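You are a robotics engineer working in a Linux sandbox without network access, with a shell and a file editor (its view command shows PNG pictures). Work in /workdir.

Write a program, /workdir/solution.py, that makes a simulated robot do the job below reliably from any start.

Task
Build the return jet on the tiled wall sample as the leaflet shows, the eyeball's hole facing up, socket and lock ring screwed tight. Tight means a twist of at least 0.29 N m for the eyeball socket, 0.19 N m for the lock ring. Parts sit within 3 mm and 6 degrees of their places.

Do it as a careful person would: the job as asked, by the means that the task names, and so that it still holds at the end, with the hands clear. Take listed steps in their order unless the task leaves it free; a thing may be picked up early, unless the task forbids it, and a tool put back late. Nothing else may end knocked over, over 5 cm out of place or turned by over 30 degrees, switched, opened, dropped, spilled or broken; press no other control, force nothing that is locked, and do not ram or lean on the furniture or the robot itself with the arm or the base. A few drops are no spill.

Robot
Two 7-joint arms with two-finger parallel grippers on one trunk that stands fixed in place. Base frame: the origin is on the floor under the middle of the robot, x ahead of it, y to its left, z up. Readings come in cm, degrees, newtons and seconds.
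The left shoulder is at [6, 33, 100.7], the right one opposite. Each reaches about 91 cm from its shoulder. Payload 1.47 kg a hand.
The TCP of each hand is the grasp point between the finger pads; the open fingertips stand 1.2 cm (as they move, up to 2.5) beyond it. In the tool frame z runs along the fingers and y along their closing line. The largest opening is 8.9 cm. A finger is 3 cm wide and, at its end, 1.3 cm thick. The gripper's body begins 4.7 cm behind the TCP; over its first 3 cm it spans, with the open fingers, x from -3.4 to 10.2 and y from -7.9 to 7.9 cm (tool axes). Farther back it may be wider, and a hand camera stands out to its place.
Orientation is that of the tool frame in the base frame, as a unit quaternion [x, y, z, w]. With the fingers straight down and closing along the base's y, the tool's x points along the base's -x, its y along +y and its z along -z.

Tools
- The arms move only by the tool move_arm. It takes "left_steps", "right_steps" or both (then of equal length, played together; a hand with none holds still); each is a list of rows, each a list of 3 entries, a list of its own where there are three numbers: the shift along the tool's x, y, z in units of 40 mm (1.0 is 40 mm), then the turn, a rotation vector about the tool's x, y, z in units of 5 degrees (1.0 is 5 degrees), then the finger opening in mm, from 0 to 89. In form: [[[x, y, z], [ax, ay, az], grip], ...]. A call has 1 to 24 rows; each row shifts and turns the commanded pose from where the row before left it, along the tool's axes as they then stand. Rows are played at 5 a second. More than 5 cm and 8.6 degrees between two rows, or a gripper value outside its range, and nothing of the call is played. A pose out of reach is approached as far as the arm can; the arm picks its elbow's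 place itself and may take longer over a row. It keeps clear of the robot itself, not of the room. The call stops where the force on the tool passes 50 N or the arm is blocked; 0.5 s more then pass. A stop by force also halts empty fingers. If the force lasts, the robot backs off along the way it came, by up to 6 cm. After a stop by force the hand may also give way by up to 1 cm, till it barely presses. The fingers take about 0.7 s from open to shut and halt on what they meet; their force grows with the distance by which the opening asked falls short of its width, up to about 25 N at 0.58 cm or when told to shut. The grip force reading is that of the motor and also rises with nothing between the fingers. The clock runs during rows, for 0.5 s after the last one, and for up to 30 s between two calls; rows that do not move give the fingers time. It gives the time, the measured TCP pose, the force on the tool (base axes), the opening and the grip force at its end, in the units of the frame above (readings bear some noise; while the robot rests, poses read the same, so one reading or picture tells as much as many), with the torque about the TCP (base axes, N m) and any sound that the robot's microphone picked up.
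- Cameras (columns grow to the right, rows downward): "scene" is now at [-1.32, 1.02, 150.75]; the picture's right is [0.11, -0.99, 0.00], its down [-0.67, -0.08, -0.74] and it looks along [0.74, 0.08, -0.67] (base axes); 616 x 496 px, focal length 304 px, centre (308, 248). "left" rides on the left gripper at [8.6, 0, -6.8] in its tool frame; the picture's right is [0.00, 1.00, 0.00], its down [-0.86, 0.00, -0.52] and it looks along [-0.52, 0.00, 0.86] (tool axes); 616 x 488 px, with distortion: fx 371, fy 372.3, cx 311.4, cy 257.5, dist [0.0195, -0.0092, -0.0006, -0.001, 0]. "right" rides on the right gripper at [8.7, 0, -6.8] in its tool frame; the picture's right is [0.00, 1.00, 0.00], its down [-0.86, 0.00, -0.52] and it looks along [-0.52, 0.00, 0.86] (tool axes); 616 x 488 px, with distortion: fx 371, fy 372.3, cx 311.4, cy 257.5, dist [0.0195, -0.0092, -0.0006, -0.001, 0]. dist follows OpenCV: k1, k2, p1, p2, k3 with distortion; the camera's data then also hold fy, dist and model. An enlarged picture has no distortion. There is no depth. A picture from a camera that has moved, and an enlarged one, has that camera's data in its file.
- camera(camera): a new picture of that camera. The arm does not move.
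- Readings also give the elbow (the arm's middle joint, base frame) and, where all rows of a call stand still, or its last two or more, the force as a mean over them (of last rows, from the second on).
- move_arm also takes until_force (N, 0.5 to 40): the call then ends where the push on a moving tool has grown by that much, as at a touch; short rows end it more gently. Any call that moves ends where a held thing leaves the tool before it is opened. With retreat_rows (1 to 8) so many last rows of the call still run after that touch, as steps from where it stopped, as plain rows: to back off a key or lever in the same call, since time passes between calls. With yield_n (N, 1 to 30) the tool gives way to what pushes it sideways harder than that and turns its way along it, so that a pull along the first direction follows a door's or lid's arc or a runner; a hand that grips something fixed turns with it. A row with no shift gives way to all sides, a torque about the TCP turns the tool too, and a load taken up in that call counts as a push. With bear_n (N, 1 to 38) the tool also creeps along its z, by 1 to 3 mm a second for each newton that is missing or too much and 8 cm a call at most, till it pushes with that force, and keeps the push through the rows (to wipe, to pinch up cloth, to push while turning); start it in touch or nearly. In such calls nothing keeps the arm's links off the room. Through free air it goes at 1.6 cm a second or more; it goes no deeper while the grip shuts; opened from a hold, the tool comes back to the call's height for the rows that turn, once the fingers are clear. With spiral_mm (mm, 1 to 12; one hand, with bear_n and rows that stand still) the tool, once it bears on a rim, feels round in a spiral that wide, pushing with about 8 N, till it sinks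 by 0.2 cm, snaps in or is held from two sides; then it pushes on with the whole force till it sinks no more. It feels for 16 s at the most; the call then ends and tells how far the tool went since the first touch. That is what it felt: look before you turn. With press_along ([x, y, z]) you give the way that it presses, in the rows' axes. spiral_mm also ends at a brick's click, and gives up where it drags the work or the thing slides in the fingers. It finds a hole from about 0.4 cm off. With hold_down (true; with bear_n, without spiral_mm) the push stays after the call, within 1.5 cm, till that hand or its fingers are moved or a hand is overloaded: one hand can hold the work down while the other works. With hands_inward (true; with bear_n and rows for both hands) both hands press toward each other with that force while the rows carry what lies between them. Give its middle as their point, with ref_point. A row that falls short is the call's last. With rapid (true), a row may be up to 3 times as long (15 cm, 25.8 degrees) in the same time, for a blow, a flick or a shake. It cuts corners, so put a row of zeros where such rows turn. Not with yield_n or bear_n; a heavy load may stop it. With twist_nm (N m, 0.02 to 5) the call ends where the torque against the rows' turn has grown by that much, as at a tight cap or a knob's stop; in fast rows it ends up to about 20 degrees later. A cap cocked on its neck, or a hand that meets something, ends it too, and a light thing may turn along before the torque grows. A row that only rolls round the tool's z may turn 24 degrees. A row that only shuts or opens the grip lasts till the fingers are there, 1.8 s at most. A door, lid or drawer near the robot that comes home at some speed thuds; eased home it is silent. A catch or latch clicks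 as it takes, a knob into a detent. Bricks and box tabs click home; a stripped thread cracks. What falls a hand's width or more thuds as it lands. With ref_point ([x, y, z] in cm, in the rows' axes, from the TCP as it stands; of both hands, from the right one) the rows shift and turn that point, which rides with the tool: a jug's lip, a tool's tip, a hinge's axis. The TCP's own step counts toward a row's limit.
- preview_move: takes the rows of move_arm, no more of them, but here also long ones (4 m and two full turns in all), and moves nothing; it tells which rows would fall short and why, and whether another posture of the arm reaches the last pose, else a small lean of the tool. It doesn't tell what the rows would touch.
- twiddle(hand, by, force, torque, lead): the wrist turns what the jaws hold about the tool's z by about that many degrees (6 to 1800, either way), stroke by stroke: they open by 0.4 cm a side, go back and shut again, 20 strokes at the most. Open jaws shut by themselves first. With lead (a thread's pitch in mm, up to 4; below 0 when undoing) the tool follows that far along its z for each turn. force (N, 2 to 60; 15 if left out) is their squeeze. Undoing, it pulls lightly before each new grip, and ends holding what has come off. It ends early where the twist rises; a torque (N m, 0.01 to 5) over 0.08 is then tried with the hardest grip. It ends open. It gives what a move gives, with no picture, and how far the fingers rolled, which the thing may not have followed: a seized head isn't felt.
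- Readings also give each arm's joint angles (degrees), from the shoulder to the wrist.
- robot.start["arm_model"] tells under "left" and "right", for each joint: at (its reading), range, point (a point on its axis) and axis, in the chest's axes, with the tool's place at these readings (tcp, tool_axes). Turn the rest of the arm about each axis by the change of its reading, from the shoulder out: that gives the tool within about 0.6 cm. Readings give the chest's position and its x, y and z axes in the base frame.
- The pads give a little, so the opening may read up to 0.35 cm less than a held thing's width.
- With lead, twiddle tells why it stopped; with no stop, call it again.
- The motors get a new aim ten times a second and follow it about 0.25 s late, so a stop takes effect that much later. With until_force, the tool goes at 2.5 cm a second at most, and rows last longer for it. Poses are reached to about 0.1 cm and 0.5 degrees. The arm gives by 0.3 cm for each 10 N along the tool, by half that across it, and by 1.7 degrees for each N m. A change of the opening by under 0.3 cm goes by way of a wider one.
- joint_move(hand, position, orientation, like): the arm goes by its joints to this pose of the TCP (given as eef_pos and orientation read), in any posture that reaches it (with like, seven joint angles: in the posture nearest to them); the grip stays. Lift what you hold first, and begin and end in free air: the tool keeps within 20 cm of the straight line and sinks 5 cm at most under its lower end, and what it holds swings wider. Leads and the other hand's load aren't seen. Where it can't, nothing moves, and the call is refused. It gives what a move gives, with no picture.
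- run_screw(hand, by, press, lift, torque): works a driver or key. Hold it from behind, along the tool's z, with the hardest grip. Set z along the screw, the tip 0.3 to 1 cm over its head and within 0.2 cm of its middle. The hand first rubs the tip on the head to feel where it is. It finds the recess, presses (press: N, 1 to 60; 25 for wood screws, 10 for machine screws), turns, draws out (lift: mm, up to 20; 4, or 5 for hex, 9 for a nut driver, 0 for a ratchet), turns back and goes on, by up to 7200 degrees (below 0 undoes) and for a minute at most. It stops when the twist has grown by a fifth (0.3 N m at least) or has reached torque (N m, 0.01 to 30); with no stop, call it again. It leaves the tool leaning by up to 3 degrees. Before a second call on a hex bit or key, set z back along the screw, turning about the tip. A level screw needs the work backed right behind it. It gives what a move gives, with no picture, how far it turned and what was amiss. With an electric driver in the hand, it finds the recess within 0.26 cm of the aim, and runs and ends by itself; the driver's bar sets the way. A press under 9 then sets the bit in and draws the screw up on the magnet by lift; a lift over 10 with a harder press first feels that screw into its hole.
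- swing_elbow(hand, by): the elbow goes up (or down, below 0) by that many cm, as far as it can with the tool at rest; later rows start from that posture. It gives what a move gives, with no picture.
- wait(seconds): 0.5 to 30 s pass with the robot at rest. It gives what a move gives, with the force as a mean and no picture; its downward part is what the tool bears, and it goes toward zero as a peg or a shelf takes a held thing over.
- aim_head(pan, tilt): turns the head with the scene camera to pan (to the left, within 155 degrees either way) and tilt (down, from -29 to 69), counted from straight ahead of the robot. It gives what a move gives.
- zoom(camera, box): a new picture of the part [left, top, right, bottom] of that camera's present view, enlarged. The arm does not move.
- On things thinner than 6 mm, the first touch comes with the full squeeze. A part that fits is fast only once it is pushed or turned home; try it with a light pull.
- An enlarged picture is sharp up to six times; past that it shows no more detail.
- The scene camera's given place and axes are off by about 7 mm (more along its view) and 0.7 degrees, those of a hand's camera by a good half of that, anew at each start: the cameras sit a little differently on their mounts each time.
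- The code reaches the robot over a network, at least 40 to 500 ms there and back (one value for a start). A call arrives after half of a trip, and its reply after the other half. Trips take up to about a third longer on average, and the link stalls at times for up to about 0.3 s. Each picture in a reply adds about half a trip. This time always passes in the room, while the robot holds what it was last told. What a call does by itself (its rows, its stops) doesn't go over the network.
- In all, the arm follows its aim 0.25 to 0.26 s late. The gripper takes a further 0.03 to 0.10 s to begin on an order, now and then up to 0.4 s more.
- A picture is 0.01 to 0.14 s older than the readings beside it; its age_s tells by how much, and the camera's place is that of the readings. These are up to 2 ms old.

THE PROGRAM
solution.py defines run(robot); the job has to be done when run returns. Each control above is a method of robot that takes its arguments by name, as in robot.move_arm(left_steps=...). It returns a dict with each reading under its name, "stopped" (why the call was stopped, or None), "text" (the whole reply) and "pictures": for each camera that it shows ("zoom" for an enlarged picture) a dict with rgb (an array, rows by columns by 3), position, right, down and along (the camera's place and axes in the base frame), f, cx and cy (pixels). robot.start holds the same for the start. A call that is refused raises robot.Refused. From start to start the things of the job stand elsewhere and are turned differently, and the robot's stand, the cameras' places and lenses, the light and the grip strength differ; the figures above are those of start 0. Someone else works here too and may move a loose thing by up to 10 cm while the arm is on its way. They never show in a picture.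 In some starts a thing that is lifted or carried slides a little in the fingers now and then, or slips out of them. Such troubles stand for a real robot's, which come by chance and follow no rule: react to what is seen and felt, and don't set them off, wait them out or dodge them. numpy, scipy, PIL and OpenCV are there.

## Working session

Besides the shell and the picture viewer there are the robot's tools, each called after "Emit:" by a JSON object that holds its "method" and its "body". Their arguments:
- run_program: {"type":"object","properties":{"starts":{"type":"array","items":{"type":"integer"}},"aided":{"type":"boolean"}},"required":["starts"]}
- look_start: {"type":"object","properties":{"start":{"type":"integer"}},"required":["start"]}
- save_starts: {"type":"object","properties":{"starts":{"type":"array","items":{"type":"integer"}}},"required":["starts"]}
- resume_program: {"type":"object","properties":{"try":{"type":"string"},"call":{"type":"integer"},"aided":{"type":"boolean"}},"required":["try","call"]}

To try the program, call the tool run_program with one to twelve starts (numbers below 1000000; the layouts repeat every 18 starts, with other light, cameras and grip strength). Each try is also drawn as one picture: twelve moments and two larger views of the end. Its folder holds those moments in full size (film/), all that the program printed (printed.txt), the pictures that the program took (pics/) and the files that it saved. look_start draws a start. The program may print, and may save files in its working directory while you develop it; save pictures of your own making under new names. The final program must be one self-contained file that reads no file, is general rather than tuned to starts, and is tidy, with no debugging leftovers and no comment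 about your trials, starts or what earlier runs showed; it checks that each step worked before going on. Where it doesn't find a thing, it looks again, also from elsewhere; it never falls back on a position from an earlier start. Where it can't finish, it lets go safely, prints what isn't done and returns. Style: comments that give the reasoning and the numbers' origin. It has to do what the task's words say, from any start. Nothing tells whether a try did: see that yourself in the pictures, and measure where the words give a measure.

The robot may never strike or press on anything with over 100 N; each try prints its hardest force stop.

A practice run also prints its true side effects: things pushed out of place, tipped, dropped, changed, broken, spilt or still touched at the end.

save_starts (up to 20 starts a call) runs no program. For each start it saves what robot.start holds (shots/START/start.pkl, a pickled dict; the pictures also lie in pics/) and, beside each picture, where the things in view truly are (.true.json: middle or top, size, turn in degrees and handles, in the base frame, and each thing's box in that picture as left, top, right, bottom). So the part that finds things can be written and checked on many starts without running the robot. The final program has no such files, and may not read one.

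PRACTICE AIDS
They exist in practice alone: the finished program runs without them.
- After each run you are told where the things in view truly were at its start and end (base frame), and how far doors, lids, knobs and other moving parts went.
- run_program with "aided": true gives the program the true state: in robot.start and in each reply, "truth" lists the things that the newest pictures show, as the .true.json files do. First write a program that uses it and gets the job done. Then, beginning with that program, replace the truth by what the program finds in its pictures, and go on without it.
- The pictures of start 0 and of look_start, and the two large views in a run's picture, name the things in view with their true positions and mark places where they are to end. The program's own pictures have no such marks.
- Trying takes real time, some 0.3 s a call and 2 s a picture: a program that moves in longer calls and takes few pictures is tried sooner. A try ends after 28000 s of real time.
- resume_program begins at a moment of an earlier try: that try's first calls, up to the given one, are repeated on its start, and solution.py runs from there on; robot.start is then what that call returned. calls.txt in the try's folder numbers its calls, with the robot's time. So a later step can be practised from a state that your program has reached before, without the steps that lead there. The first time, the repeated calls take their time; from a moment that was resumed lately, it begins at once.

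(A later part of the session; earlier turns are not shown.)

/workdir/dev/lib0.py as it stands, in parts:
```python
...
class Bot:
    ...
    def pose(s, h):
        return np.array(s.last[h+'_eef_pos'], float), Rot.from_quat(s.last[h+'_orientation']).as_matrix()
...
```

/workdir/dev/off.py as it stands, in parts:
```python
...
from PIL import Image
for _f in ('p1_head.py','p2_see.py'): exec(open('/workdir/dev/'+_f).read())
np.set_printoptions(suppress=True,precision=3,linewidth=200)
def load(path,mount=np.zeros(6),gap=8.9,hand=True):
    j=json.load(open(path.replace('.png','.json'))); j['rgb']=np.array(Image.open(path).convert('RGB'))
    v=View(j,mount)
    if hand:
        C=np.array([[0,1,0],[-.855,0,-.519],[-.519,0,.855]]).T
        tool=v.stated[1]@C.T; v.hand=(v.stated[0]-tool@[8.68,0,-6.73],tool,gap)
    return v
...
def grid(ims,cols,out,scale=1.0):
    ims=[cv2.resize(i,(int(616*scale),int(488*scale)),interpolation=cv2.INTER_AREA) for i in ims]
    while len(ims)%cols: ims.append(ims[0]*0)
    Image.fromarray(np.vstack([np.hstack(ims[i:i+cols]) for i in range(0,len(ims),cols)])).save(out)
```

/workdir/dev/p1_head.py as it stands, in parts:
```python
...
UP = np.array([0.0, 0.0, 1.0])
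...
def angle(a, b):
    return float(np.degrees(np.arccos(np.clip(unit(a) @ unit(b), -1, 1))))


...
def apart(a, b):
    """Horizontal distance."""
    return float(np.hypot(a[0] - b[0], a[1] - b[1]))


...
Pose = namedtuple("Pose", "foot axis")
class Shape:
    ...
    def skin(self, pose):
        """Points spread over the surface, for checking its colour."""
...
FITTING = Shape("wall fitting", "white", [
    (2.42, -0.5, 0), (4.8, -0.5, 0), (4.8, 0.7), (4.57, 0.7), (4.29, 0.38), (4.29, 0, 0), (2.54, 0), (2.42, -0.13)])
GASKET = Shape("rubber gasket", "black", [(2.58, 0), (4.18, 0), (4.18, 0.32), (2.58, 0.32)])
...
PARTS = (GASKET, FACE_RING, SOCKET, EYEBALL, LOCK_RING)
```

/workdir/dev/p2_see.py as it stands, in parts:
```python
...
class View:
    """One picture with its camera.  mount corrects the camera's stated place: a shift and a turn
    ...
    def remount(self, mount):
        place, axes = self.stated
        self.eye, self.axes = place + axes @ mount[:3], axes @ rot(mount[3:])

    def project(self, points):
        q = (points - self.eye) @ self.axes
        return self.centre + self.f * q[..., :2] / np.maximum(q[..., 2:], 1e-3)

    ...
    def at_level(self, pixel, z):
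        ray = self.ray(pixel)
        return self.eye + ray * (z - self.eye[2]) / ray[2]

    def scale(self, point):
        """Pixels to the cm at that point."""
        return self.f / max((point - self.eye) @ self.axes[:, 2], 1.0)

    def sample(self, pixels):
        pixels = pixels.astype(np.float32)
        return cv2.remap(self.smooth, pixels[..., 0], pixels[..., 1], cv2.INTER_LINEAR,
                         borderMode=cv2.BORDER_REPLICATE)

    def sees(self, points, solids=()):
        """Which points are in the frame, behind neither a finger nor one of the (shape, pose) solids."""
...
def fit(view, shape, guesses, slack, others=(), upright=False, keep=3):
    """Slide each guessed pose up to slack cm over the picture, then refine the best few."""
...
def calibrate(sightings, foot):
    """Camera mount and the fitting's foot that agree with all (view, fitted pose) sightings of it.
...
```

Emit:
{"method": "run_program", "body": {"starts": [2,4,9,14,15,16,0], "aided": true}}

```text
start 2: the program ran to its end; ended at 76 s after 46 calls; force stops 0; side effects: none; picture: runs/016_start2/film.png
truly, at the start (base frame, cm): rubber gasket middle [58.7, 25.7, 75.9], turned -96.0 degrees; face ring middle [73.8, 25.9, 74.5], turned -121.0 degrees; jet eyeball middle [70.1, -22.0, 75.4], turned -99.0 degrees; eyeball socket middle [61.9, -23.1, 76.2], turned -113.0 degrees; lock ring middle [81.6, -22.0, 75.1], turned -84.0 degrees; scaled impeller middle [57.0, 82.0, 77.5], turned -90.0 degrees; tiled wall sample middle [65.5, 0.0, 76.5], turned -90.0 degrees; scrap tray middle [70.5, 78.0, 75.7], turned -90.0 degrees
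truly, at the end (base frame, cm): rubber gasket middle [58.7, 25.7, 75.9], turned -96.0 degrees; face ring middle [73.8, 25.9, 74.5], turned -121.0 degrees; jet eyeball middle [70.1, -22.0, 75.4], turned -99.0 degrees; eyeball socket middle [61.9, -23.1, 76.2], turned -113.0 degrees; lock ring middle [81.6, -22.0, 75.1], turned -84.0 degrees; gasket rest middle [58.7, 25.7, 74.8], turned -96.0 degrees
[ 45.98  32.94 105.68] [-1.7, -15.5, 1.5, 118.2, 0.4, 77.2, -0.6] 4.4
[ 45.97 -32.99 105.7 ] [-0.2, -15.5, 0.2, 118.2, 0.0, 77.2, -0.1] 8.9
left touch True [6.553e+01 2.000e-02 8.022e+01] 8.9 floor z 78.299107237741 .0, 1.0]]
head pan, tilt: [11.1, 54.5]
stopped in row 18 (left hand): the force on the tool changed by as much as was asked; the commanded pose now lies on the row's line, as far along as the tool got
left touch True [65.6  -0.12 80.23] 8.9 floor z 78.309107237741 
[ 45.93  33.3  105.58] [2.1, -15.7, -2.4, 118.6, -0.2, 77.0, 0.1] 43.4
right touch True [6.552e+01 1.000e-02 8.022e+01] 8.87 floor z 78.28647712715357 0, 1.0]]
head pan, tilt: [11.1, 54.5]
stopped in row 15 (right hand): the force on the tool changed by as much as was asked; the commanded pose now lies on the row's line, as far along as the tool got
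right touch True [ 6.549e+01 -1.000e-02  8.021e+01] 8.87 floor z 78.27647712715357 
[ 46.28 -32.81 105.91] [1.4, -14.8, -1.1, 117.1, -0.2, 77.8, 0.4] 75.6

start 4: the program ran to its end; ended at 83 s after 50 calls; force stops 0; side effects: none; picture: runs/016_start4/film.png
truly, at the start (base frame, cm): rubber gasket middle [62.6, 25.8, 75.9], turned -92.0 degrees; face ring middle [75.6, 23.6, 74.5], turned -96.0 degrees; jet eyeball middle [72.7, -18.3, 75.4], turned -77.0 degrees; eyeball socket middle [60.4, -18.3, 76.2], turned -127.0 degrees; lock ring middle [89.8, -14.6, 75.1], turned -92.0 degrees; tiled wall sample middle [65.5, 0.0, 76.5], turned -90.0 degrees; gasket rest middle [62.6, 25.8, 74.8], turned -92.0 degrees
truly, at the end (base frame, cm): rubber gasket middle [62.6, 25.8, 75.9], turned -92.0 degrees; face ring middle [75.6, 23.6, 74.5], turned -96.0 degrees; jet eyeball middle [72.7, -18.3, 75.4], turned -77.0 degrees; eyeball socket middle [60.4, -18.3, 76.2], turned -127.0 degrees; lock ring middle [89.8, -14.6, 75.1], turned -92.0 degrees; gasket rest middle [62.6, 25.8, 74.8], turned -92.0 degrees
[ 45.99  33.   105.7 ] [1.5, -15.4, -1.2, 118.1, -0.4, 77.3, 0.5] 4.7
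[ 45.94 -33.04 105.69] [1.5, -15.6, -1.4, 118.3, -0.3, 77.1, 0.2] 9.2
left touch True [ 6.548e+01 -3.000e-02  8.024e+01] 8.89 floor z 78.3148870407562 .0, 1.0]]
head pan, tilt: [-0.4, 45.2]
stopped in row 16 (left hand): the force on the tool changed by as much as was asked; the commanded pose now lies on the row's line, as far along as the tool got
left touch True [6.543e+01 5.000e-02 8.022e+01] 8.89 floor z 78.29488704075621 
[ 46.1   33.32 105.86] [4.0, -15.2, -3.9, 117.6, -0.9, 77.6, 0.6] 44.1
right touch True [ 6.534e+01 -3.000e-02  8.023e+01] 8.88 floor z 78.3006770140556 0, 1.0]]
head pan, tilt: [-0.4, 45.2]
stopped in row 17 (right hand): the force on the tool changed by as much as was asked; the commanded pose now lies on the row's line, as far along as the tool got
right touch True [ 6.563e+01 -7.000e-02  8.022e+01] 8.88 floor z 78.29067701405559 
[ 45.65 -33.04 105.81] [2.5, -16.2, -2.1, 118.7, -0.6, 77.3, 0.5] 82.9

start 9: the program ran to its end; ended at 76 s after 47 calls; force stops 0; side effects: none; picture: runs/016_start9/film.png
truly, at the start (base frame, cm): rubber gasket middle [57.0, 19.3, 75.9], turned -102.0 degrees; face ring middle [73.6, 23.8, 74.5], turned -128.0 degrees; jet eyeball middle [70.9, -23.5, 75.4], turned -63.0 degrees; eyeball socket middle [62.0, -21.5, 76.2], turned -117.0 degrees; lock ring middle [80.5, -17.1, 75.1], turned -78.0 degrees; gasket rest middle [57.0, 19.3, 74.8], turned -102.0 degrees; tiled wall sample middle [65.5, 0.0, 76.5], turned -90.0 degrees
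truly, at the end (base frame, cm): rubber gasket middle [57.0, 19.3, 75.9], turned -102.0 degrees; face ring middle [73.6, 23.8, 74.5], turned -128.0 degrees; jet eyeball middle [70.9, -23.5, 75.4], turned -63.0 degrees; eyeball socket middle [62.0, -21.5, 76.2], turned -117.0 degrees; lock ring middle [80.5, -17.1, 75.1], turned -78.0 degrees; gasket rest middle [57.0, 19.3, 74.8], turned -102.0 degrees
[ 45.95  33.05 105.72] [1.3, -15.5, -1.2, 118.1, -0.3, 77.4, 0.3] 5.0
[ 46.01 -33.01 105.74] [2.4, -15.5, -2.0, 118.1, -0.7, 77.2, 0.7] 9.2
left touch True [6.557e+01 6.000e-02 8.023e+01] 8.89 floor z 78.30488704075621 0.0, 1.0]]
head pan, tilt: [4.6, 48.1]
stopped in row 16 (left hand): the force on the tool changed by as much as was asked; the commanded pose now lies on the row's line, as far along as the tool got
left touch True [6.554e+01 5.000e-02 8.022e+01] 8.89 floor z 78.29488704075621 
[ 45.93  33.07 105.53] [4.0, -15.6, -3.6, 118.5, -0.8, 77.0, 0.7] 42.2
right touch True [65.47 -0.16 80.21] 8.87 floor z 78.27647712715357 .0, 1.0]]
head pan, tilt: [4.6, 48.1]
stopped in row 17 (right hand): the force on the tool changed by as much as was asked; the commanded pose now lies on the row's line, as far along as the tool got
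right touch True [6.553e+01 6.000e-02 8.025e+01] 8.87 floor z 78.31647712715358 
[ 45.99 -32.83 105.79] [3.0, -15.7, -2.5, 118.3, -0.5, 77.1, 0.7] 75.7

start 14: the program ran to its end; ended at 95 s after 46 calls; force stops 0; side effects: none; picture: runs/016_start14/film.png
truly, at the start (base frame, cm): rubber gasket middle [59.5, 19.7, 75.9], turned -118.0 degrees; face ring middle [77.9, 17.3, 74.5], turned -99.0 degrees; jet eyeball middle [63.5, -17.4, 75.4], turned -72.0 degrees; eyeball socket middle [54.1, -17.5, 76.2], turned -87.0 degrees; lock ring middle [71.2, -27.4, 75.1], turned -100.0 degrees; gasket rest middle [59.5, 19.7, 74.8], turned -118.0 degrees; tiled wall sample middle [65.5, 0.0, 76.5], turned -90.0 degrees
truly, at the end (base frame, cm): rubber gasket middle [59.5, 19.7, 75.9], turned -118.0 degrees; face ring middle [77.9, 17.3, 74.5], turned -99.0 degrees; jet eyeball middle [63.5, -17.4, 75.4], turned -72.0 degrees; eyeball socket middle [54.1, -17.5, 76.2], turned -87.0 degrees; lock ring middle [71.2, -27.4, 75.1], turned -100.0 degrees; gasket rest middle [59.5, 19.7, 74.8], turned -118.0 degrees
[ 46.02  33.04 105.73] [2.9, -15.4, -2.5, 118.0, -0.7, 77.3, 0.6] 5.5
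[ 46.03 -33.02 105.68] [2.2, -15.5, -1.8, 118.3, -0.7, 77.1, 0.6] 10.7
left touch True [65.48  0.09 80.22] 8.88 floor z 78.29067701405559 0.0, 1.0]]
head pan, tilt: [0.2, 48.9]
stopped in row 16 (left hand): the force on the tool changed by as much as was asked; the commanded pose now lies on the row's line, as far along as the tool got
left touch True [6.548e+01 1.000e-02 8.022e+01] 8.88 floor z 78.29067701405559 
[ 46.13  32.81 105.77] [4.8, -14.9, -4.0, 117.4, -0.9, 77.7, 0.8] 52.4
right touch True [6.549e+01 3.000e-02 8.023e+01] 8.88 floor z 78.3006770140556 .0, 1.0]]
head pan, tilt: [0.2, 48.9]
stopped in row 15 (right hand): the force on the tool changed by as much as was asked; the commanded pose now lies on the row's line, as far along as the tool got
right touch True [6.560e+01 1.000e-02 8.024e+01] 8.88 floor z 78.31067701405559 
[ 45.88 -32.84 105.73] [2.6, -15.7, -2.0, 118.3, -0.6, 77.3, 0.8] 94.6

start 15: the program ran to its end; ended at 79 s after 44 calls; force stops 0; side effects: none; picture: runs/016_start15/film.png
truly, at the start (base frame, cm): rubber gasket middle [57.5, 19.3, 75.9], turned -92.0 degrees; face ring middle [76.8, 20.8, 74.5], turned -84.0 degrees; jet eyeball middle [67.0, -15.5, 75.4], turned -114.0 degrees; eyeball socket middle [56.8, -18.4, 76.2], turned -96.0 degrees; lock ring middle [73.6, -24.2, 75.1], turned -97.0 degrees; gasket rest middle [57.5, 19.3, 74.8], turned -92.0 degrees; tiled wall sample middle [65.5, 0.0, 76.5], turned -90.0 degrees
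truly, at the end (base frame, cm): rubber gasket middle [57.5, 19.3, 75.9], turned -92.0 degrees; face ring middle [76.8, 20.8, 74.5], turned -84.0 degrees; jet eyeball middle [67.0, -15.5, 75.4], turned -114.0 degrees; eyeball socket middle [56.8, -18.4, 76.2], turned -96.0 degrees; lock ring middle [73.6, -24.2, 75.1], turned -97.0 degrees; gasket rest middle [57.5, 19.3, 74.8], turned -92.0 degrees
[ 45.99  33.   105.71] [0.6, -15.3, -0.5, 118.0, -0.1, 77.4, 0.3] 4.9
[ 45.96 -32.97 105.71] [1.2, -15.6, -1.0, 118.2, -0.4, 77.2, 0.4] 9.3
left touch True [ 6.546e+01 -8.000e-02  8.022e+01] 8.86 floor z 78.28228734975934 0.0, 1.0]]
head pan, tilt: [6.0, 38.3]
stopped in row 14 (left hand): the force on the tool changed by as much as was asked; the commanded pose now lies on the row's line, as far along as the tool got
left touch True [6.551e+01 3.000e-02 8.020e+01] 8.86 floor z 78.26228734975935 
[ 46.06  33.03 105.59] [3.5, -15.3, -3.3, 118.2, -0.6, 77.1, 0.3] 43.8
right touch True [65.54  0.   80.24] 8.9 floor z 78.319107237741 .0, 1.0]]
head pan, tilt: [6.0, 38.3]
stopped in row 14 (right hand): the force on the tool changed by as much as was asked; the commanded pose now lies on the row's line, as far along as the tool got
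right touch True [65.55  0.12 80.23] 8.9 floor z 78.309107237741 
[ 46.17 -33.05 105.57] [1.8, -15.0, -1.8, 118.0, -0.2, 77.1, -0.1] 79.1

start 16: the program ran to its end; ended at 83 s after 49 calls; force stops 0; side effects: none; picture: runs/016_start16/film.png
truly, at the start (base frame, cm): rubber gasket middle [60.6, 21.2, 75.9], turned -100.0 degrees; face ring middle [75.6, 27.7, 74.5], turned -85.0 degrees; jet eyeball middle [68.6, -17.7, 75.4], turned -114.0 degrees; eyeball socket middle [57.9, -17.6, 76.2], turned -100.0 degrees; lock ring middle [73.6, -25.8, 75.1], turned -83.0 degrees; tiled wall sample middle [65.5, 0.0, 76.5], turned -90.0 degrees; gasket rest middle [60.6, 21.2, 74.8], turned -100.0 degrees
truly, at the end (base frame, cm): rubber gasket middle [60.6, 21.2, 75.9], turned -100.0 degrees; face ring middle [75.6, 27.7, 74.5], turned -85.0 degrees; jet eyeball middle [68.6, -17.7, 75.4], turned -114.0 degrees; eyeball socket middle [57.9, -17.6, 76.2], turned -100.0 degrees; lock ring middle [73.6, -25.8, 75.1], turned -83.0 degrees; gasket rest middle [60.6, 21.2, 74.8], turned -100.0 degrees
[ 45.99  33.02 105.69] [3.0, -15.5, -2.7, 118.2, -0.6, 77.2, 0.6] 4.4
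[ 45.96 -33.02 105.72] [0.0, -15.4, 0.0, 118.1, 0.1, 77.4, -0.1] 9.0
left touch True [65.65 -0.09 80.22] 8.89 floor z 78.29488704075621 .0, 1.0]]
head pan, tilt: [-2.2, 47.7]
stopped in row 16 (left hand): the force on the tool changed by as much as was asked; the commanded pose now lies on the row's line, as far along as the tool got
left touch True [65.51  0.   80.24] 8.89 floor z 78.3148870407562 
[ 46.13  33.22 105.86] [3.2, -15.1, -3.1, 117.5, -0.8, 77.7, 0.2] 44.4
right touch True [65.57 -0.   80.21] 8.89 floor z 78.2848870407562 0, 1.0]]
head pan, tilt: [-2.2, 47.7]
stopped in row 17 (right hand): the force on the tool changed by as much as was asked; the commanded pose now lies on the row's line, as far along as the tool got
right touch True [65.45  0.09 80.22] 8.89 floor z 78.29488704075621 
[ 46.   -33.06 105.64] [1.2, -15.4, -1.2, 118.3, -0.1, 77.1, 0.2] 82.8

start 0: the program ran to its end; ended at 81 s after 48 calls; force stops 0; side effects: none; picture: runs/016_start0/film.png
truly, at the start (base frame, cm): rubber gasket middle [61.4, 23.7, 75.9], turned -72.0 degrees; face ring middle [82.7, 23.5, 74.5], turned -96.0 degrees; jet eyeball middle [66.1, -15.9, 75.4], turned -114.0 degrees; eyeball socket middle [62.7, -24.5, 76.2], turned -103.0 degrees; lock ring middle [74.3, -15.3, 75.1], turned -94.0 degrees; scaled impeller middle [57.0, 82.0, 77.5], turned -90.0 degrees; scrap tray middle [70.5, 78.0, 75.7], turned -90.0 degrees; tiled wall sample middle [65.5, 0.0, 76.5], turned -90.0 degrees
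truly, at the end (base frame, cm): rubber gasket middle [61.4, 23.7, 75.9], turned -72.0 degrees; face ring middle [82.7, 23.5, 74.5], turned -96.0 degrees; jet eyeball middle [66.1, -15.9, 75.4], turned -114.0 degrees; eyeball socket middle [62.7, -24.5, 76.2], turned -103.0 degrees; lock ring middle [74.3, -15.3, 75.1], turned -94.0 degrees; gasket rest middle [61.4, 23.7, 74.8], turned -72.0 degrees
[ 45.94  32.99 105.7 ] [0.8, -15.6, -0.7, 118.3, -0.2, 77.1, 0.0] 4.5
[ 46.   -33.01 105.65] [0.0, -15.4, 0.0, 118.2, 0.0, 77.2, 0.0] 8.9
left touch True [6.550e+01 5.000e-02 8.022e+01] 8.9 floor z 78.299107237741 0.0, 1.0]]
head pan, tilt: [6.5, 42.3]
stopped in row 16 (left hand): the force on the tool changed by as much as was asked; the commanded pose now lies on the row's line, as far along as the tool got
left touch True [65.52 -0.15 80.21] 8.9 floor z 78.28910723774099 
[ 45.88  32.97 105.48] [3.6, -15.5, -3.2, 118.5, -0.5, 77.1, 0.9] 42.0
right touch True [6.546e+01 8.000e-02 8.024e+01] 8.87 floor z 78.30647712715357 .0, 1.0]]
head pan, tilt: [6.5, 42.3]
stopped in row 16 (right hand): the force on the tool changed by as much as was asked; the commanded pose now lies on the row's line, as far along as the tool got
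right touch True [ 6.540e+01 -2.000e-02  8.023e+01] 8.87 floor z 78.29647712715358 
[ 46.12 -32.79 105.65] [1.8, -15.2, -1.2, 118.0, -0.5, 77.1, 0.9] 80.9
```

```bash
cd /workdir; ls runs/016_start2 runs/016_start2/pics | tr '\n' ' '; cat > dev/dat.py <<'EOF'
from off import *
import os
def data():
    out={}
    for f in sorted(glob.glob('/workdir/runs/01[56]_start*/data.pkl')):
        D=pickle.load(open(f,'rb')); vs=[]
        for tag,h,rgb,fo,c,st,hand in D['views']:
            pic=dict(rgb=rgb,f=fo,cx=c[0]+.5,cy=c[1]+.5,position=st[0],right=st[1][:,0],down=st[1][:,1],along=st[1][:,2])
            vs.append((tag,h,View(pic,hand=hand)))
        D['views']=vs; out[int(f.split('start')[1].split('/')[0])]=D
    return out
if __name__=='__main__':
    A=data(); grid([v.rgb for s in A for t,h,v in A[s]['views'] if t=='wide'],4,'/workdir/tmp/a.png',0.7); print(list(A))
EOF
cd dev && python dat.py
```

```text
runs/016_start2: calls.txt data.pkl film film.png pics printed.txt solution.py  runs/016_start2/pics: 000_left.json 000_left.png 000_right.json 000_right.png 000_scene.json 000_scene.png 006_scene.json 006_scene.png 008_zoom.json 008_zoom.png 009_zoom.json 009_zoom.png 010_zoom.json 010_zoom.png 012_zoom.json 012_zoom.png 015_zoom.json 015_zoom.png 018_zoom.json 018_zoom.png 021_zoom.json 021_zoom.png 034_zoom.json 034_zoom.png 035_zoom.json 035_zoom.png 036_zoom.json 036_zoom.png 037_zoom.json 037_zoom.png 039_zoom.json 039_zoom.png 042_zoom.json 042_zoom.png 045_zoom.json 045_zoom.png 048_zoom.json 048_zoom.png [10, 0, 14, 15, 16, 2, 4, 9]
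```

View /workdir/tmp/a.png

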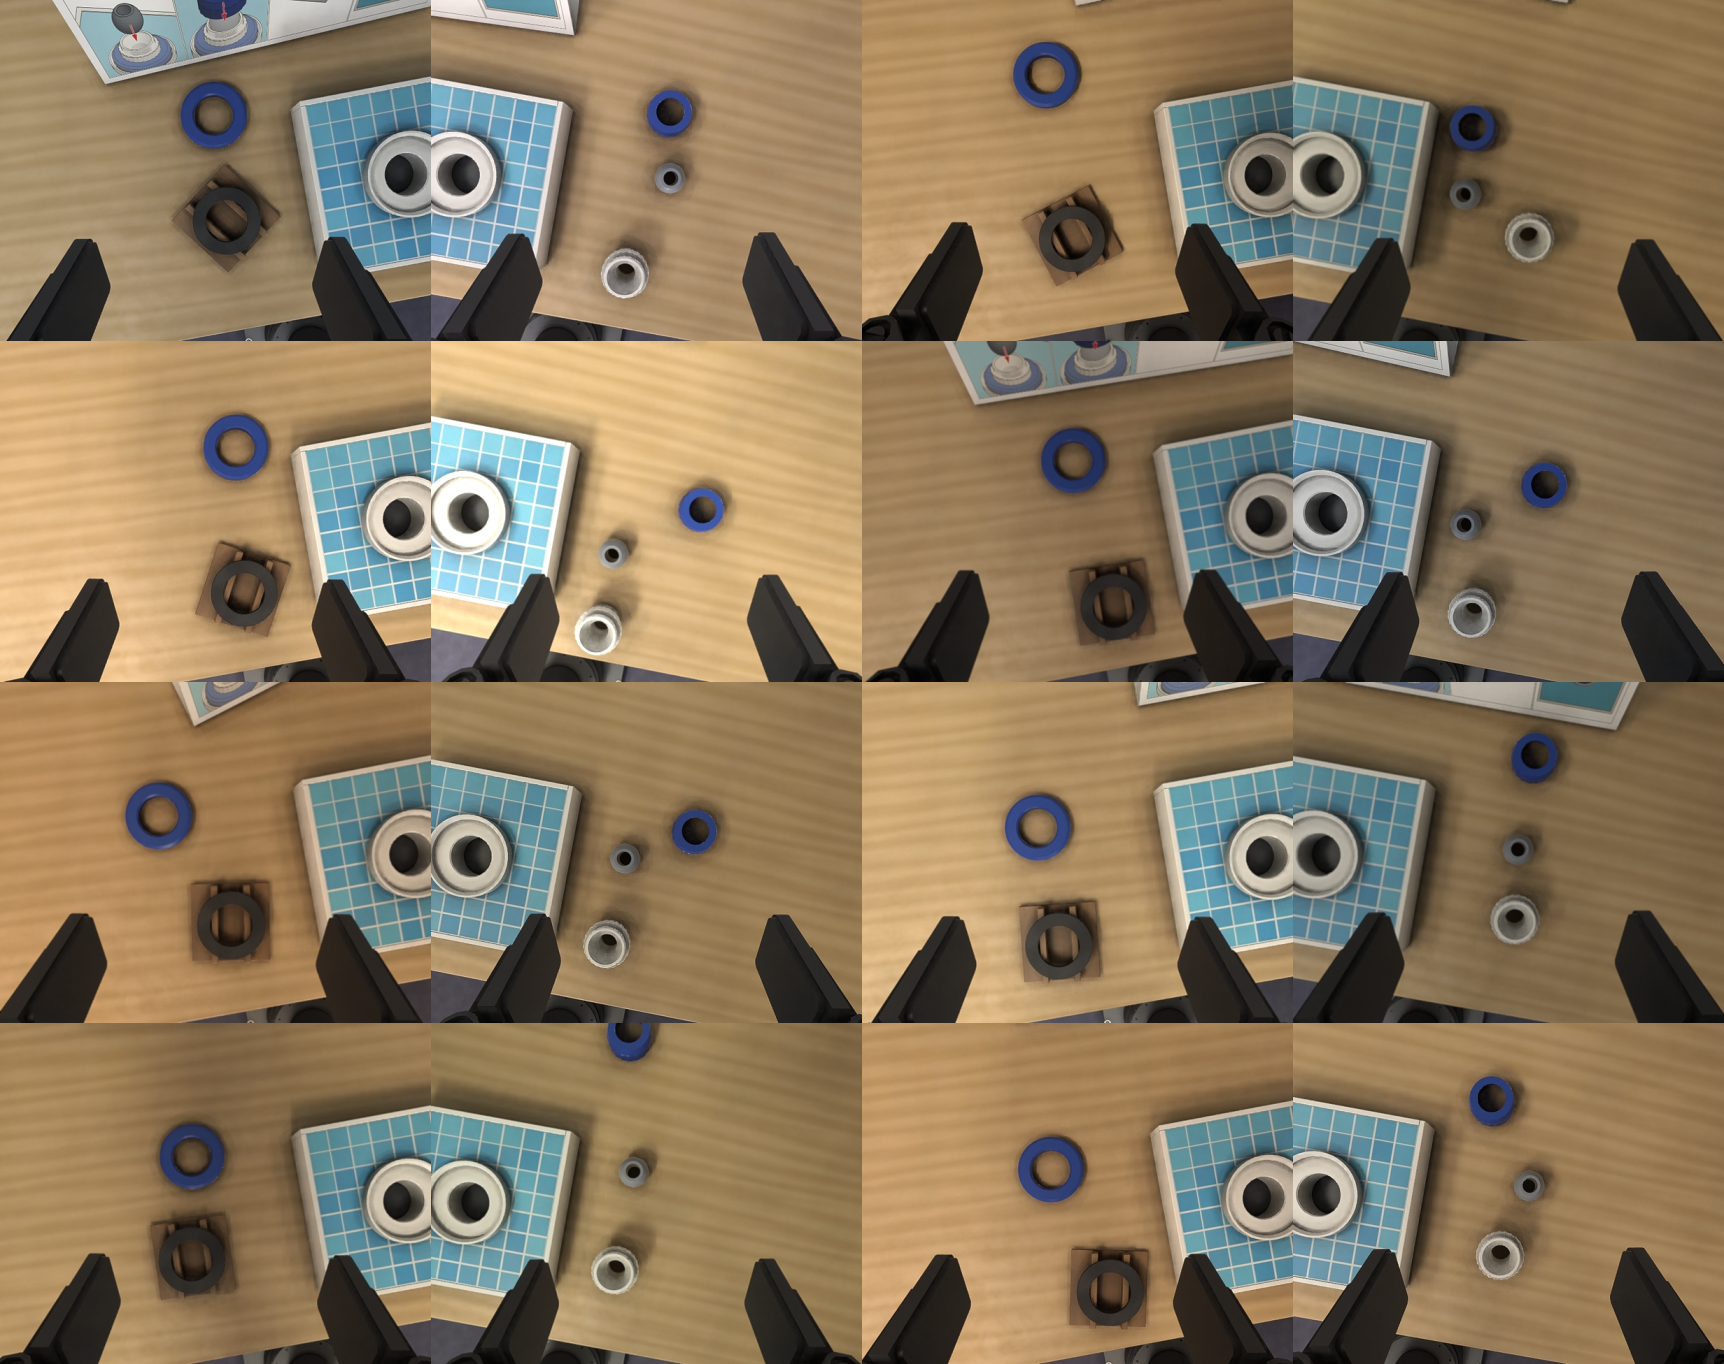

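```bash
cd /workdir/dev && grep -h -o '"name": "leaflet"[^}]*' ../shots/*/pics/*.true.json | head -3; cat > g6.py <<'EOF'
from dat import *
A=data()
def wood(rgb):
    L=np.log(rgb.reshape(-1,3).astype(float)+6); m=(L[:,0]-L[:,2]>0.2)&(L[:,1]>L[:,2]+0.1)&(L[:,0]>4.2)
    return np.median(L[m],axis=0)
rows={}; MM={}
for s,D in A.items():
    for h in ('left','right'):
        S=[]
        for t,hh,v in D['views']:
            if t=='cal' and hh==h:
                f=fit(v,FITTING,[Pose(np.array([65.5,0,78.3+d]),UP) for d in (-0.6,0,0.6)],2.0); S.append((v,f.pose)); print('%.2f'%f.match,end=' ')
        m,foot,e=calibrate(S,np.array([65.5,0,78.3])); print(s,h,m,foot,'%.3f'%e); MM[s,h]=m
        W=[v for t,hh,v in D['views'] if t=='wide' and hh==h][0]; W.remount(m); w=wood(W.rgb)
        rows.setdefault('wood',[]).append([w[1],w[0]-w[1],w[2]-w[1]])
        for t,hh,v in D['views']:
            for p in PARTS:
                if t==p.name and hh==h:
                    v.remount(m); T=D['T'][t]; pose=Pose(np.array([*T['centre'][:2],T['foot_top_z'][0]]),UP)
                    f=fit(v,p,[pose],2.0); print('      ',t,f.pose.foot-pose.foot,'tilt %.1f match %.2f'%(angle(f.pose.axis,UP),f.match))
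                    for tag,vv in (('wide',W),('zoom',v)):
                        k=p.skin(f.pose); k=k[vv.sees(k,[(p,f.pose)])]
                        if len(k):
                            c=np.median(np.log(vv.sample(vv.project(k)[None])[0]+6),axis=0)-w; rows.setdefault(t+' '+tag,[]).append([c[1],c[0]-c[1],c[2]-c[1]])
        k=np.array([[65.5+7*np.cos(a),7*np.sin(a),77.8] for a in np.arange(40)]); k=k[W.sees(k)]
        c=np.median(np.log(W.sample(W.project(k)[None])[0]+6),axis=0)-w; rows.setdefault('tiles',[]).append([c[1],c[0]-c[1],c[2]-c[1]])
for k,r in rows.items():
    r=np.array(r); print(k,len(r),*np.quantile(r,[0,.5,1],axis=0).T.round(2))
pickle.dump(MM,open('MM.pkl','wb'))
EOF
python g6.py
```

```text
0.98 0.96 0.96 0.72 10 left [ 0.262 -0.219  0.303 -0.133  0.148  0.481] [65.389 -0.019 78.274] 0.004
       rubber gasket [-0.152 -0.015 -0.015] tilt 2.6 match 0.73
       face ring [-0.112 -0.019 -0.027] tilt 0.3 match 0.90
0.98 0.97 0.96 0.94 10 right [ 0.215 -0.102  0.244 -0.197  0.204 -0.256] [65.477  0.02  78.177] 0.004
       eyeball socket [-0.038 -0.173 -0.077] tilt 0.3 match 0.89
       jet eyeball [ 0.048 -0.109 -0.087] tilt 0.5 match 0.97
       lock ring [ 0.053 -0.007 -0.198] tilt 0.8 match 0.89
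0.98 0.96 0.97 0.93 0 left [-0.089  0.294 -0.305  0.006  0.232  0.06 ] [65.448  0.016 78.296] 0.006
       rubber gasket [-0.035  0.072 -0.065] tilt 2.2 match 0.74
       face ring [ 0.016 -0.144 -0.007] tilt 0.2 match 0.93
0.95 0.94 0.95 0.89 0 right [-0.18  -0.165  0.575  0.175 -0.049 -0.298] [65.53   0.013 78.213] 0.004
       eyeball socket [ 0.007  0.039 -0.034] tilt 0.1 match 0.84
       jet eyeball [ 0.045  0.023 -0.057] tilt 0.1 match 0.96
       lock ring [ 0.036  0.065 -0.133] tilt 0.5 match 0.85
0.96 0.94 0.84 0.56 14 left [-0.036 -0.055 -0.427  0.66   0.257 -0.12 ] [65.464  0.025 78.426] 0.009
       rubber gasket [-0.008 -0.103 -0.036] tilt 1.6 match 0.72
       face ring [ 0.075 -0.096  0.204] tilt 0.9 match 0.90
0.78 0.91 0.79 0.88 14 right [-0.242 -0.282 -0.55  -0.303 -0.123 -0.825] [65.548  0.026 78.198] 0.009
       eyeball socket [ 0.039 -0.154 -0.064] tilt 0.1 match 0.83
       jet eyeball [ 0.077 -0.021 -0.076] tilt 0.0 match 0.94
       lock ring [ 0.148  0.022 -0.15 ] tilt 0.5 match 0.86
0.96 0.93 0.96 0.93 15 left [-0.269  0.112 -0.165  0.395 -0.14   0.55 ] [65.409 -0.054 78.204] 0.004
       rubber gasket [-0.097  0.112 -0.183] tilt 1.2 match 0.71
       face ring [-0.049 -0.046 -0.128] tilt 0.3 match 0.86
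0.96 0.98 0.97 0.94 15 right [-0.455  0.117  0.312  0.06   0.193  0.322] [65.475  0.009 78.242] 0.005
       eyeball socket [ 0.059  0.067 -0.043] tilt 0.2 match 0.87
       jet eyeball [ 0.066  0.016 -0.05 ] tilt 0.3 match 0.98
       lock ring [ 0.07  -0.021 -0.14 ] tilt 0.5 match 0.93
0.98 0.95 0.96 0.95 16 left [ 0.403 -0.019  0.828 -0.248 -0.754  0.642] [65.568 -0.075 78.106] 0.005
       rubber gasket [ 0.186  0.234 -0.235] tilt 0.9 match 0.69
       face ring [ 0.215 -0.017 -0.126] tilt 0.3 match 0.89
0.98 0.97 0.98 0.94 16 right [-0.375  0.009 -0.149  0.366 -0.423 -0.421] [65.499 -0.041 78.217] 0.005
       eyeball socket [ 0.007 -0.162 -0.077] tilt 0.1 match 0.88
       jet eyeball [ 0.011 -0.077 -0.06 ] tilt 0.1 match 0.99
       lock ring [ 0.137 -0.029 -0.142] tilt 0.8 match 0.91
0.97 0.96 0.96 0.94 2 left [ 0.069 -0.189  0.317 -0.442  0.093  0.134] [65.415  0.05  78.225] 0.005
       rubber gasket [-0.1    0.236 -0.179] tilt 1.2 match 0.64
       face ring [-0.057  0.071 -0.091] tilt 0.4 match 0.94
0.96 0.97 0.96 0.93 2 right [0.033 0.358 0.632 0.421 0.093 0.348] [65.5    0.02  78.334] 0.005
       eyeball socket [0.056 0.026 0.03 ] tilt 0.1 match 0.87
       jet eyeball [ 0.042 -0.001  0.045] tilt 0.2 match 0.95
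       lock ring [0.025 0.035 0.097] tilt 0.2 match 0.84
0.97 0.94 0.95 0.93 4 left [-0.111  0.017 -0.044  0.19  -0.064 -0.303] [65.463 -0.079 78.262] 0.005
       rubber gasket [-0.028 -0.068 -0.033] tilt 1.3 match 0.67
       face ring [-0.03  -0.149 -0.074] tilt 0.5 match 0.91
0.98 0.94 0.97 0.94 4 right [-0.104 -0.329 -0.72   0.03  -0.135  0.001] [65.48   0.009 78.22 ] 0.004
       eyeball socket [ 0.011 -0.043 -0.089] tilt 0.2 match 0.84
       jet eyeball [ 0.008  0.032 -0.029] tilt 0.3 match 0.98
       lock ring [ 0.076  0.107 -0.041] tilt 0.7 match 0.84
0.98 0.98 0.96 0.59 9 left [ 0.393 -0.025  0.343 -0.253 -0.123  2.34 ] [65.428  0.034 78.263] 0.010
       rubber gasket [-0.248  0.648 -0.125] tilt 0.6 match 0.69
       face ring [-0.086 -0.014 -0.098] tilt 0.6 match 0.94
0.97 0.97 0.98 0.96 9 right [-0.121  0.181  0.467 -0.103  0.742 -0.142] [65.478  0.015 78.1  ] 0.007
       eyeball socket [ 0.013 -0.133 -0.206] tilt 0.5 match 0.85
       jet eyeball [-0.043 -0.14  -0.11 ] tilt 0.6 match 0.97
       lock ring [-0.096 -0.052 -0.266] tilt 0.4 match 0.85
wood 16 [4.67 4.9  5.23] [0.14 0.2  0.25] [-0.42 -0.35 -0.27]
rubber gasket wide 8 [-1.09 -1.02 -0.88] [-0.14 -0.13 -0.1 ] [0.24 0.26 0.29]
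rubber gasket zoom 8 [-1.06 -0.97 -0.84] [-0.16 -0.13 -0.1 ] [0.25 0.28 0.3 ]
face ring wide 8 [-0.82 -0.78 -0.7 ] [-0.5  -0.42 -0.39] [0.79 0.81 0.88]
face ring zoom 8 [-0.72 -0.65 -0.57] [-0.49 -0.43 -0.4 ] [0.85 0.87 0.91]
tiles 16 [-0.17  0.14  0.2 ] [-0.66 -0.6  -0.52] [0.42 0.45 0.52]
eyeball socket wide 8 [-0.13 -0.11 -0.07] [-0.15 -0.13 -0.12] [0.22 0.24 0.27]
eyeball socket zoom 8 [-0.07  0.    0.08] [-0.16 -0.14 -0.11] [0.22 0.23 0.26]
jet eyeball wide 8 [-0.4  -0.24 -0.15] [-0.16 -0.13 -0.1 ] [0.23 0.25 0.3 ]
jet eyeball zoom 8 [-0.29 -0.2  -0.11] [-0.16 -0.15 -0.12] [0.23 0.25 0.28]
lock ring wide 8 [-0.8  -0.67 -0.63] [-0.5  -0.45 -0.37] [0.6  0.73 0.83]
lock ring zoom 8 [-0.77 -0.64 -0.53] [-0.52 -0.42 -0.32] [0.67 0.8  0.86]
```

```bash
cd /workdir/dev && cat > p3_find.py <<'EOF'


# ---------------------------------------------------------------- finding things by colour

def tones(rgb):
    """Logarithms of green, red / green and blue / green; the 6 damps the grain in the dark."""
    red, green, blue = np.moveaxis(np.log(np.asarray(rgb, np.float32) + 6), -1, 0)
    return np.stack([green, red - green, blue - green], axis=-1)


WOOD = np.array([4.9, 0.2, -0.35])      # the bench's tones in average light


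def wood_tones(view):
    """The bench's own tones in this picture, which give the light and the camera's colour cast."""
    all_tones = tones(view.smooth[::4, ::4]).reshape(-1, 3)
    warm = (abs(all_tones - WOOD) < [0.9, 0.15, 0.2]).all(axis=1)
    return np.median(all_tones[warm], axis=0) if warm.mean() > 0.1 else WOOD


def has_colour(colour, rgb, wood):
    """Against the wood, (red, blue) is about (-0.14, 0.25) for white, grey and black, (-0.43, 0.82)
    for the navy rings and (-0.6, 0.45) for the tiles; black is a third as bright as the wood."""
    light, red, blue = np.moveaxis(tones(rgb) - wood, -1, 0)
    if colour == "navy":
        return (blue > 0.5) & (blue + red > 0.15)
    if colour == "tiles":
        return (red < -0.35) & (blue > 0.2) & (blue + red < 0.15)
    darkest, brightest = {"black": (-9, -0.5), "grey": (-1.2, 0.3), "white": (-0.6, 9)}[colour]
    return (0.14 < blue) & (blue < 0.5) & (-0.35 < red) & (red < -0.04) & (darkest < light) & (light < brightest)


def spots(view, shape, wood, level):
    """Pixels of the up to three patches that have the part's colour and size, the best first."""
    radius = shape.radius * view.scale(view.at_level(view.centre, level))
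    span = np.arange(-int(1.4 * radius), int(1.4 * radius) + 1)
    distance = np.hypot(*np.meshgrid(span, span)) / radius
    disc, around = distance < 1, (distance > 1.1) & (distance < 1.4)
    score = cv2.filter2D(has_colour(shape.colour, view.smooth, wood).astype(np.float32), -1,
                         (disc / disc.sum() - around / around.sum()).astype(np.float32))
    found = []
    while len(found) < 3 and score.max() > 0.22:
        row, column = np.unravel_index(score.argmax(), score.shape)
        cv2.circle(score, (int(column), int(row)), int(2 * radius), 0, -1)
        if view.sees(view.at_level((column, row), level)[None])[0]:
            found.append((column, row))
    return found


def tile_patch(view):
    """The middle of the tiles; their 19.6 cm square gives the distance.  None if they are not seen."""
    mask = has_colour("tiles", view.rgb, WOOD).astype(np.uint8)
    mask = cv2.morphologyEx(mask, cv2.MORPH_CLOSE, np.ones((5, 5), np.uint8))
    patches = cv2.findContours(mask, cv2.RETR_EXTERNAL, cv2.CHAIN_APPROX_SIMPLE)[0]
    for patch in sorted(patches, key=cv2.contourArea, reverse=True)[:2]:
        corners = np.array([view.at_level(pixel, view.eye[2] - 70)[:2] for pixel in patch[:, 0]], np.float32)
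        middle, sides, _ = cv2.minAreaRect(corners)
        if cv2.contourArea(patch) > 600 and min(sides) > 0.8 * max(sides):
            return view.eye + (np.array([*middle, view.eye[2] - 70]) - view.eye) * 19.6 / np.mean(sides)
    return None


def line_bearing(view, centre, inner, outer, fold):
    """Bearing of the straight lines on a level ring round centre: fold 2 if parallel, 4 if a grid."""
    x, y = np.meshgrid(*[np.arange(-outer, outer, 0.08)] * 2)
    points = centre + np.stack([x, y, 0 * x], axis=-1)
    along_y, along_x = np.gradient(view.sample(view.project(points))[..., 0])
    use = (np.hypot(x, y) >= inner) & (np.hypot(x, y) < outer) & view.sees(points.reshape(-1, 3)).reshape(x.shape)
    slopes = (along_x + 1j * along_y)[use]
    return float(np.degrees(np.angle(np.sum(abs(slopes) ** 2 * np.exp(1j * fold * np.angle(slopes))))) / fold + 90)
EOF
sed -i "s/('p1_head.py','p2_see.py')/('p1_head.py','p2_see.py','p3_find.py')/" off.py
cat > g7.py <<'EOF'
from dat import *
A=data(); MM=pickle.load(open('MM.pkl','rb')); ims=[]
for s,D in A.items():
    sc=View(D['scene']); print(s,'scene',tile_patch(sc))
    for h in ('left','right'):
        W=[v for t,hh,v in D['views'] if t=='wide' and hh==h][0]; W.remount(MM[s,h]); w=wood_tones(W)
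        im=W.rgb.copy()
        for c,col in (('navy',(0,0,255)),('black',(255,0,0)),('grey',(0,255,0)),('white',(255,255,255)),('tiles',(0,255,255))):
            m=has_colour(c,W.smooth,w); im[m]=(im[m]*0.3+np.array(col)*0.7)
        out=''
        for p in PARTS:
            sp=spots(W,p,w,75.5); c=np.array(D['T'][p.name]['centre'])
            out+=' | %s %s'%(p.name[:9],' '.join('%.1f'%apart(W.at_level(q,c[2]),c) for q in sp))
            for q in sp: cv2.circle(im,tuple(map(int,q)),int(p.radius*11),(255,0,255),1)
        print('  ',h,out); ims.append(im)
        v=[v for t,hh,v in D['views'] if t=='cal' and hh==h][0]; v.remount(MM[s,h]); o='tiles %.1f'%(line_bearing(v,np.array([65.5,0,77.8]),5.8,9,4)%90)
        for t,hh,v in D['views']:
            if t==GASKET.name and hh==h:
                v.remount(MM[s,h]); o+=' rails err %.1f'%((line_bearing(v,np.array([*D['T'][t]['centre'][:2],75.7]),0,2.2,2)-D['T'][t]['yaw'])%180-90)
        print('      ',o)
for s in range(18):
    print(s,tile_patch(load('../shots/%d/pics/000_scene.png'%s,hand=False)),end='; ')
grid(ims[:12],4,'../tmp/a.png',0.7)
EOF
python g7.py
```

```text
10 scene [67.63  -0.068 77.349]
   left  | rubber ga 0.2 21.1 | face ring 0.1 12.4 | eyeball s 58.5 46.8 24.8 | jet eyeba 56.6 61.1 35.8 | lock ring 42.6
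       tiles 89.9 rails err 0.8
   right  | rubber ga 21.3 | face ring 42.4 | eyeball s 0.4 32.0 20.4 | jet eyeba 0.1 14.1 24.4 | lock ring 0.1
       tiles 0.8
0 scene [67.226 -0.039 77.061]
   left  | rubber ga 0.0 25.2 | face ring 0.1 | eyeball s 27.0 35.3 34.9 | jet eyeba 18.0 26.6 14.9 | lock ring 40.5 39.5
       tiles 89.5 rails err 2.0
   right  | rubber ga 24.3 | face ring 39.0 | eyeball s 0.3 22.5 9.8 | jet eyeba 0.0 16.0 10.8 | lock ring 0.1
       tiles 0.1
14 scene [66.507 -0.067 77.675]
   left  | rubber ga 0.2 21.9 | face ring 0.2 | eyeball s 22.0 28.6 32.9 | jet eyeba 29.1 27.7 14.8 | lock ring 43.9 46.4
       tiles 90.0 rails err -2.3
   right  | rubber ga 20.7 | face ring 44.6 | eyeball s 0.4 19.4 10.3 | jet eyeba 0.1 11.6 17.6 | lock ring 0.2
       tiles 0.9
15 scene [65.895 -1.602 75.578]
   left  | rubber ga 0.1 21.9 | face ring 0.0 | eyeball s 46.8 53.0 57.8 | jet eyeba 30.5 38.7 16.1 | lock ring 42.7 47.6
       tiles 89.5 rails err -0.3
   right  | rubber ga 21.0 | face ring 44.6 | eyeball s 0.3 31.2 18.8 | jet eyeba 0.1 11.9 15.6 | lock ring 0.1
       tiles 89.7
16 scene [66.007  1.141 77.236]
   left  | rubber ga 0.3 | face ring 0.3 | eyeball s 15.5 21.2 28.4 | jet eyeba 20.5 18.0 39.7 | lock ring 55.8
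       tiles 89.1 rails err -1.9
   right  | rubber ga 21.8 | face ring 53.1 | eyeball s 0.4 17.1 11.4 | jet eyeba 0.1 12.0 17.6 | lock ring 0.1
       tiles 0.4
2 scene [66.278 -0.014 77.754]
   left  | rubber ga 0.2 27.1 | face ring 0.1 | eyeball s 25.9 34.3 33.5 | jet eyeba 22.4 32.2 20.3 | lock ring 
       tiles 89.6 rails err 0.1
   right  | rubber ga  | face ring 48.0 | eyeball s 0.3 21.3 9.0 | jet eyeba 0.0 22.5 9.1 | lock ring 0.1
       tiles 0.2
4 scene [68.428 -1.198 76.046]
   left  | rubber ga 0.1 27.0 | face ring 0.2 | eyeball s 20.8 30.3 27.7 | jet eyeba 17.8 28.1 44.9 | lock ring 41.4 39.8
       tiles 89.9 rails err 0.2
   right  | rubber ga 25.8 | face ring  | eyeball s 0.3 12.9 22.2 | jet eyeba 0.1 13.5 19.5 | lock ring 0.5
       tiles 0.4
9 scene [65.745 -0.981 74.388]
   left  | rubber ga 0.7 21.9 | face ring 0.1 | eyeball s 24.5 32.2 32.5 | jet eyeba 24.8 22.2 26.2 | lock ring 
       tiles 87.1 rails err -0.2
   right  | rubber ga 21.5 | face ring 41.1 | eyeball s 0.2 19.4 9.7 | jet eyeba 0.1 23.9 11.1 | lock ring 0.1
       tiles 0.5
0 [67.152 -0.029 77.183]; 1 [66.628  0.044 77.339]; 2 [66.065  0.044 77.981]; 3 [67.769 -2.079 77.22 ]; 4 [68.428 -1.187 76.045]; 5 [67.345 -1.041 75.589]; 6 [66.478 -0.473 75.333]; 7 [67.116  0.338 76.933]; 8 [66.133  0.984 77.134]; 9 [65.64  -0.984 74.472]; 10 [67.67  -0.107 77.29 ]; 11 [66.643  0.588 77.147]; 12 [66.42  -1.118 75.816]; 13 [66.822 -0.427 76.14 ]; 14 [66.525 -0.075 77.661]; 15 [65.583 -1.544 75.926]; 16 [65.997  1.154 77.227]; 17 [66.552 -0.442 76.491]; 
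```

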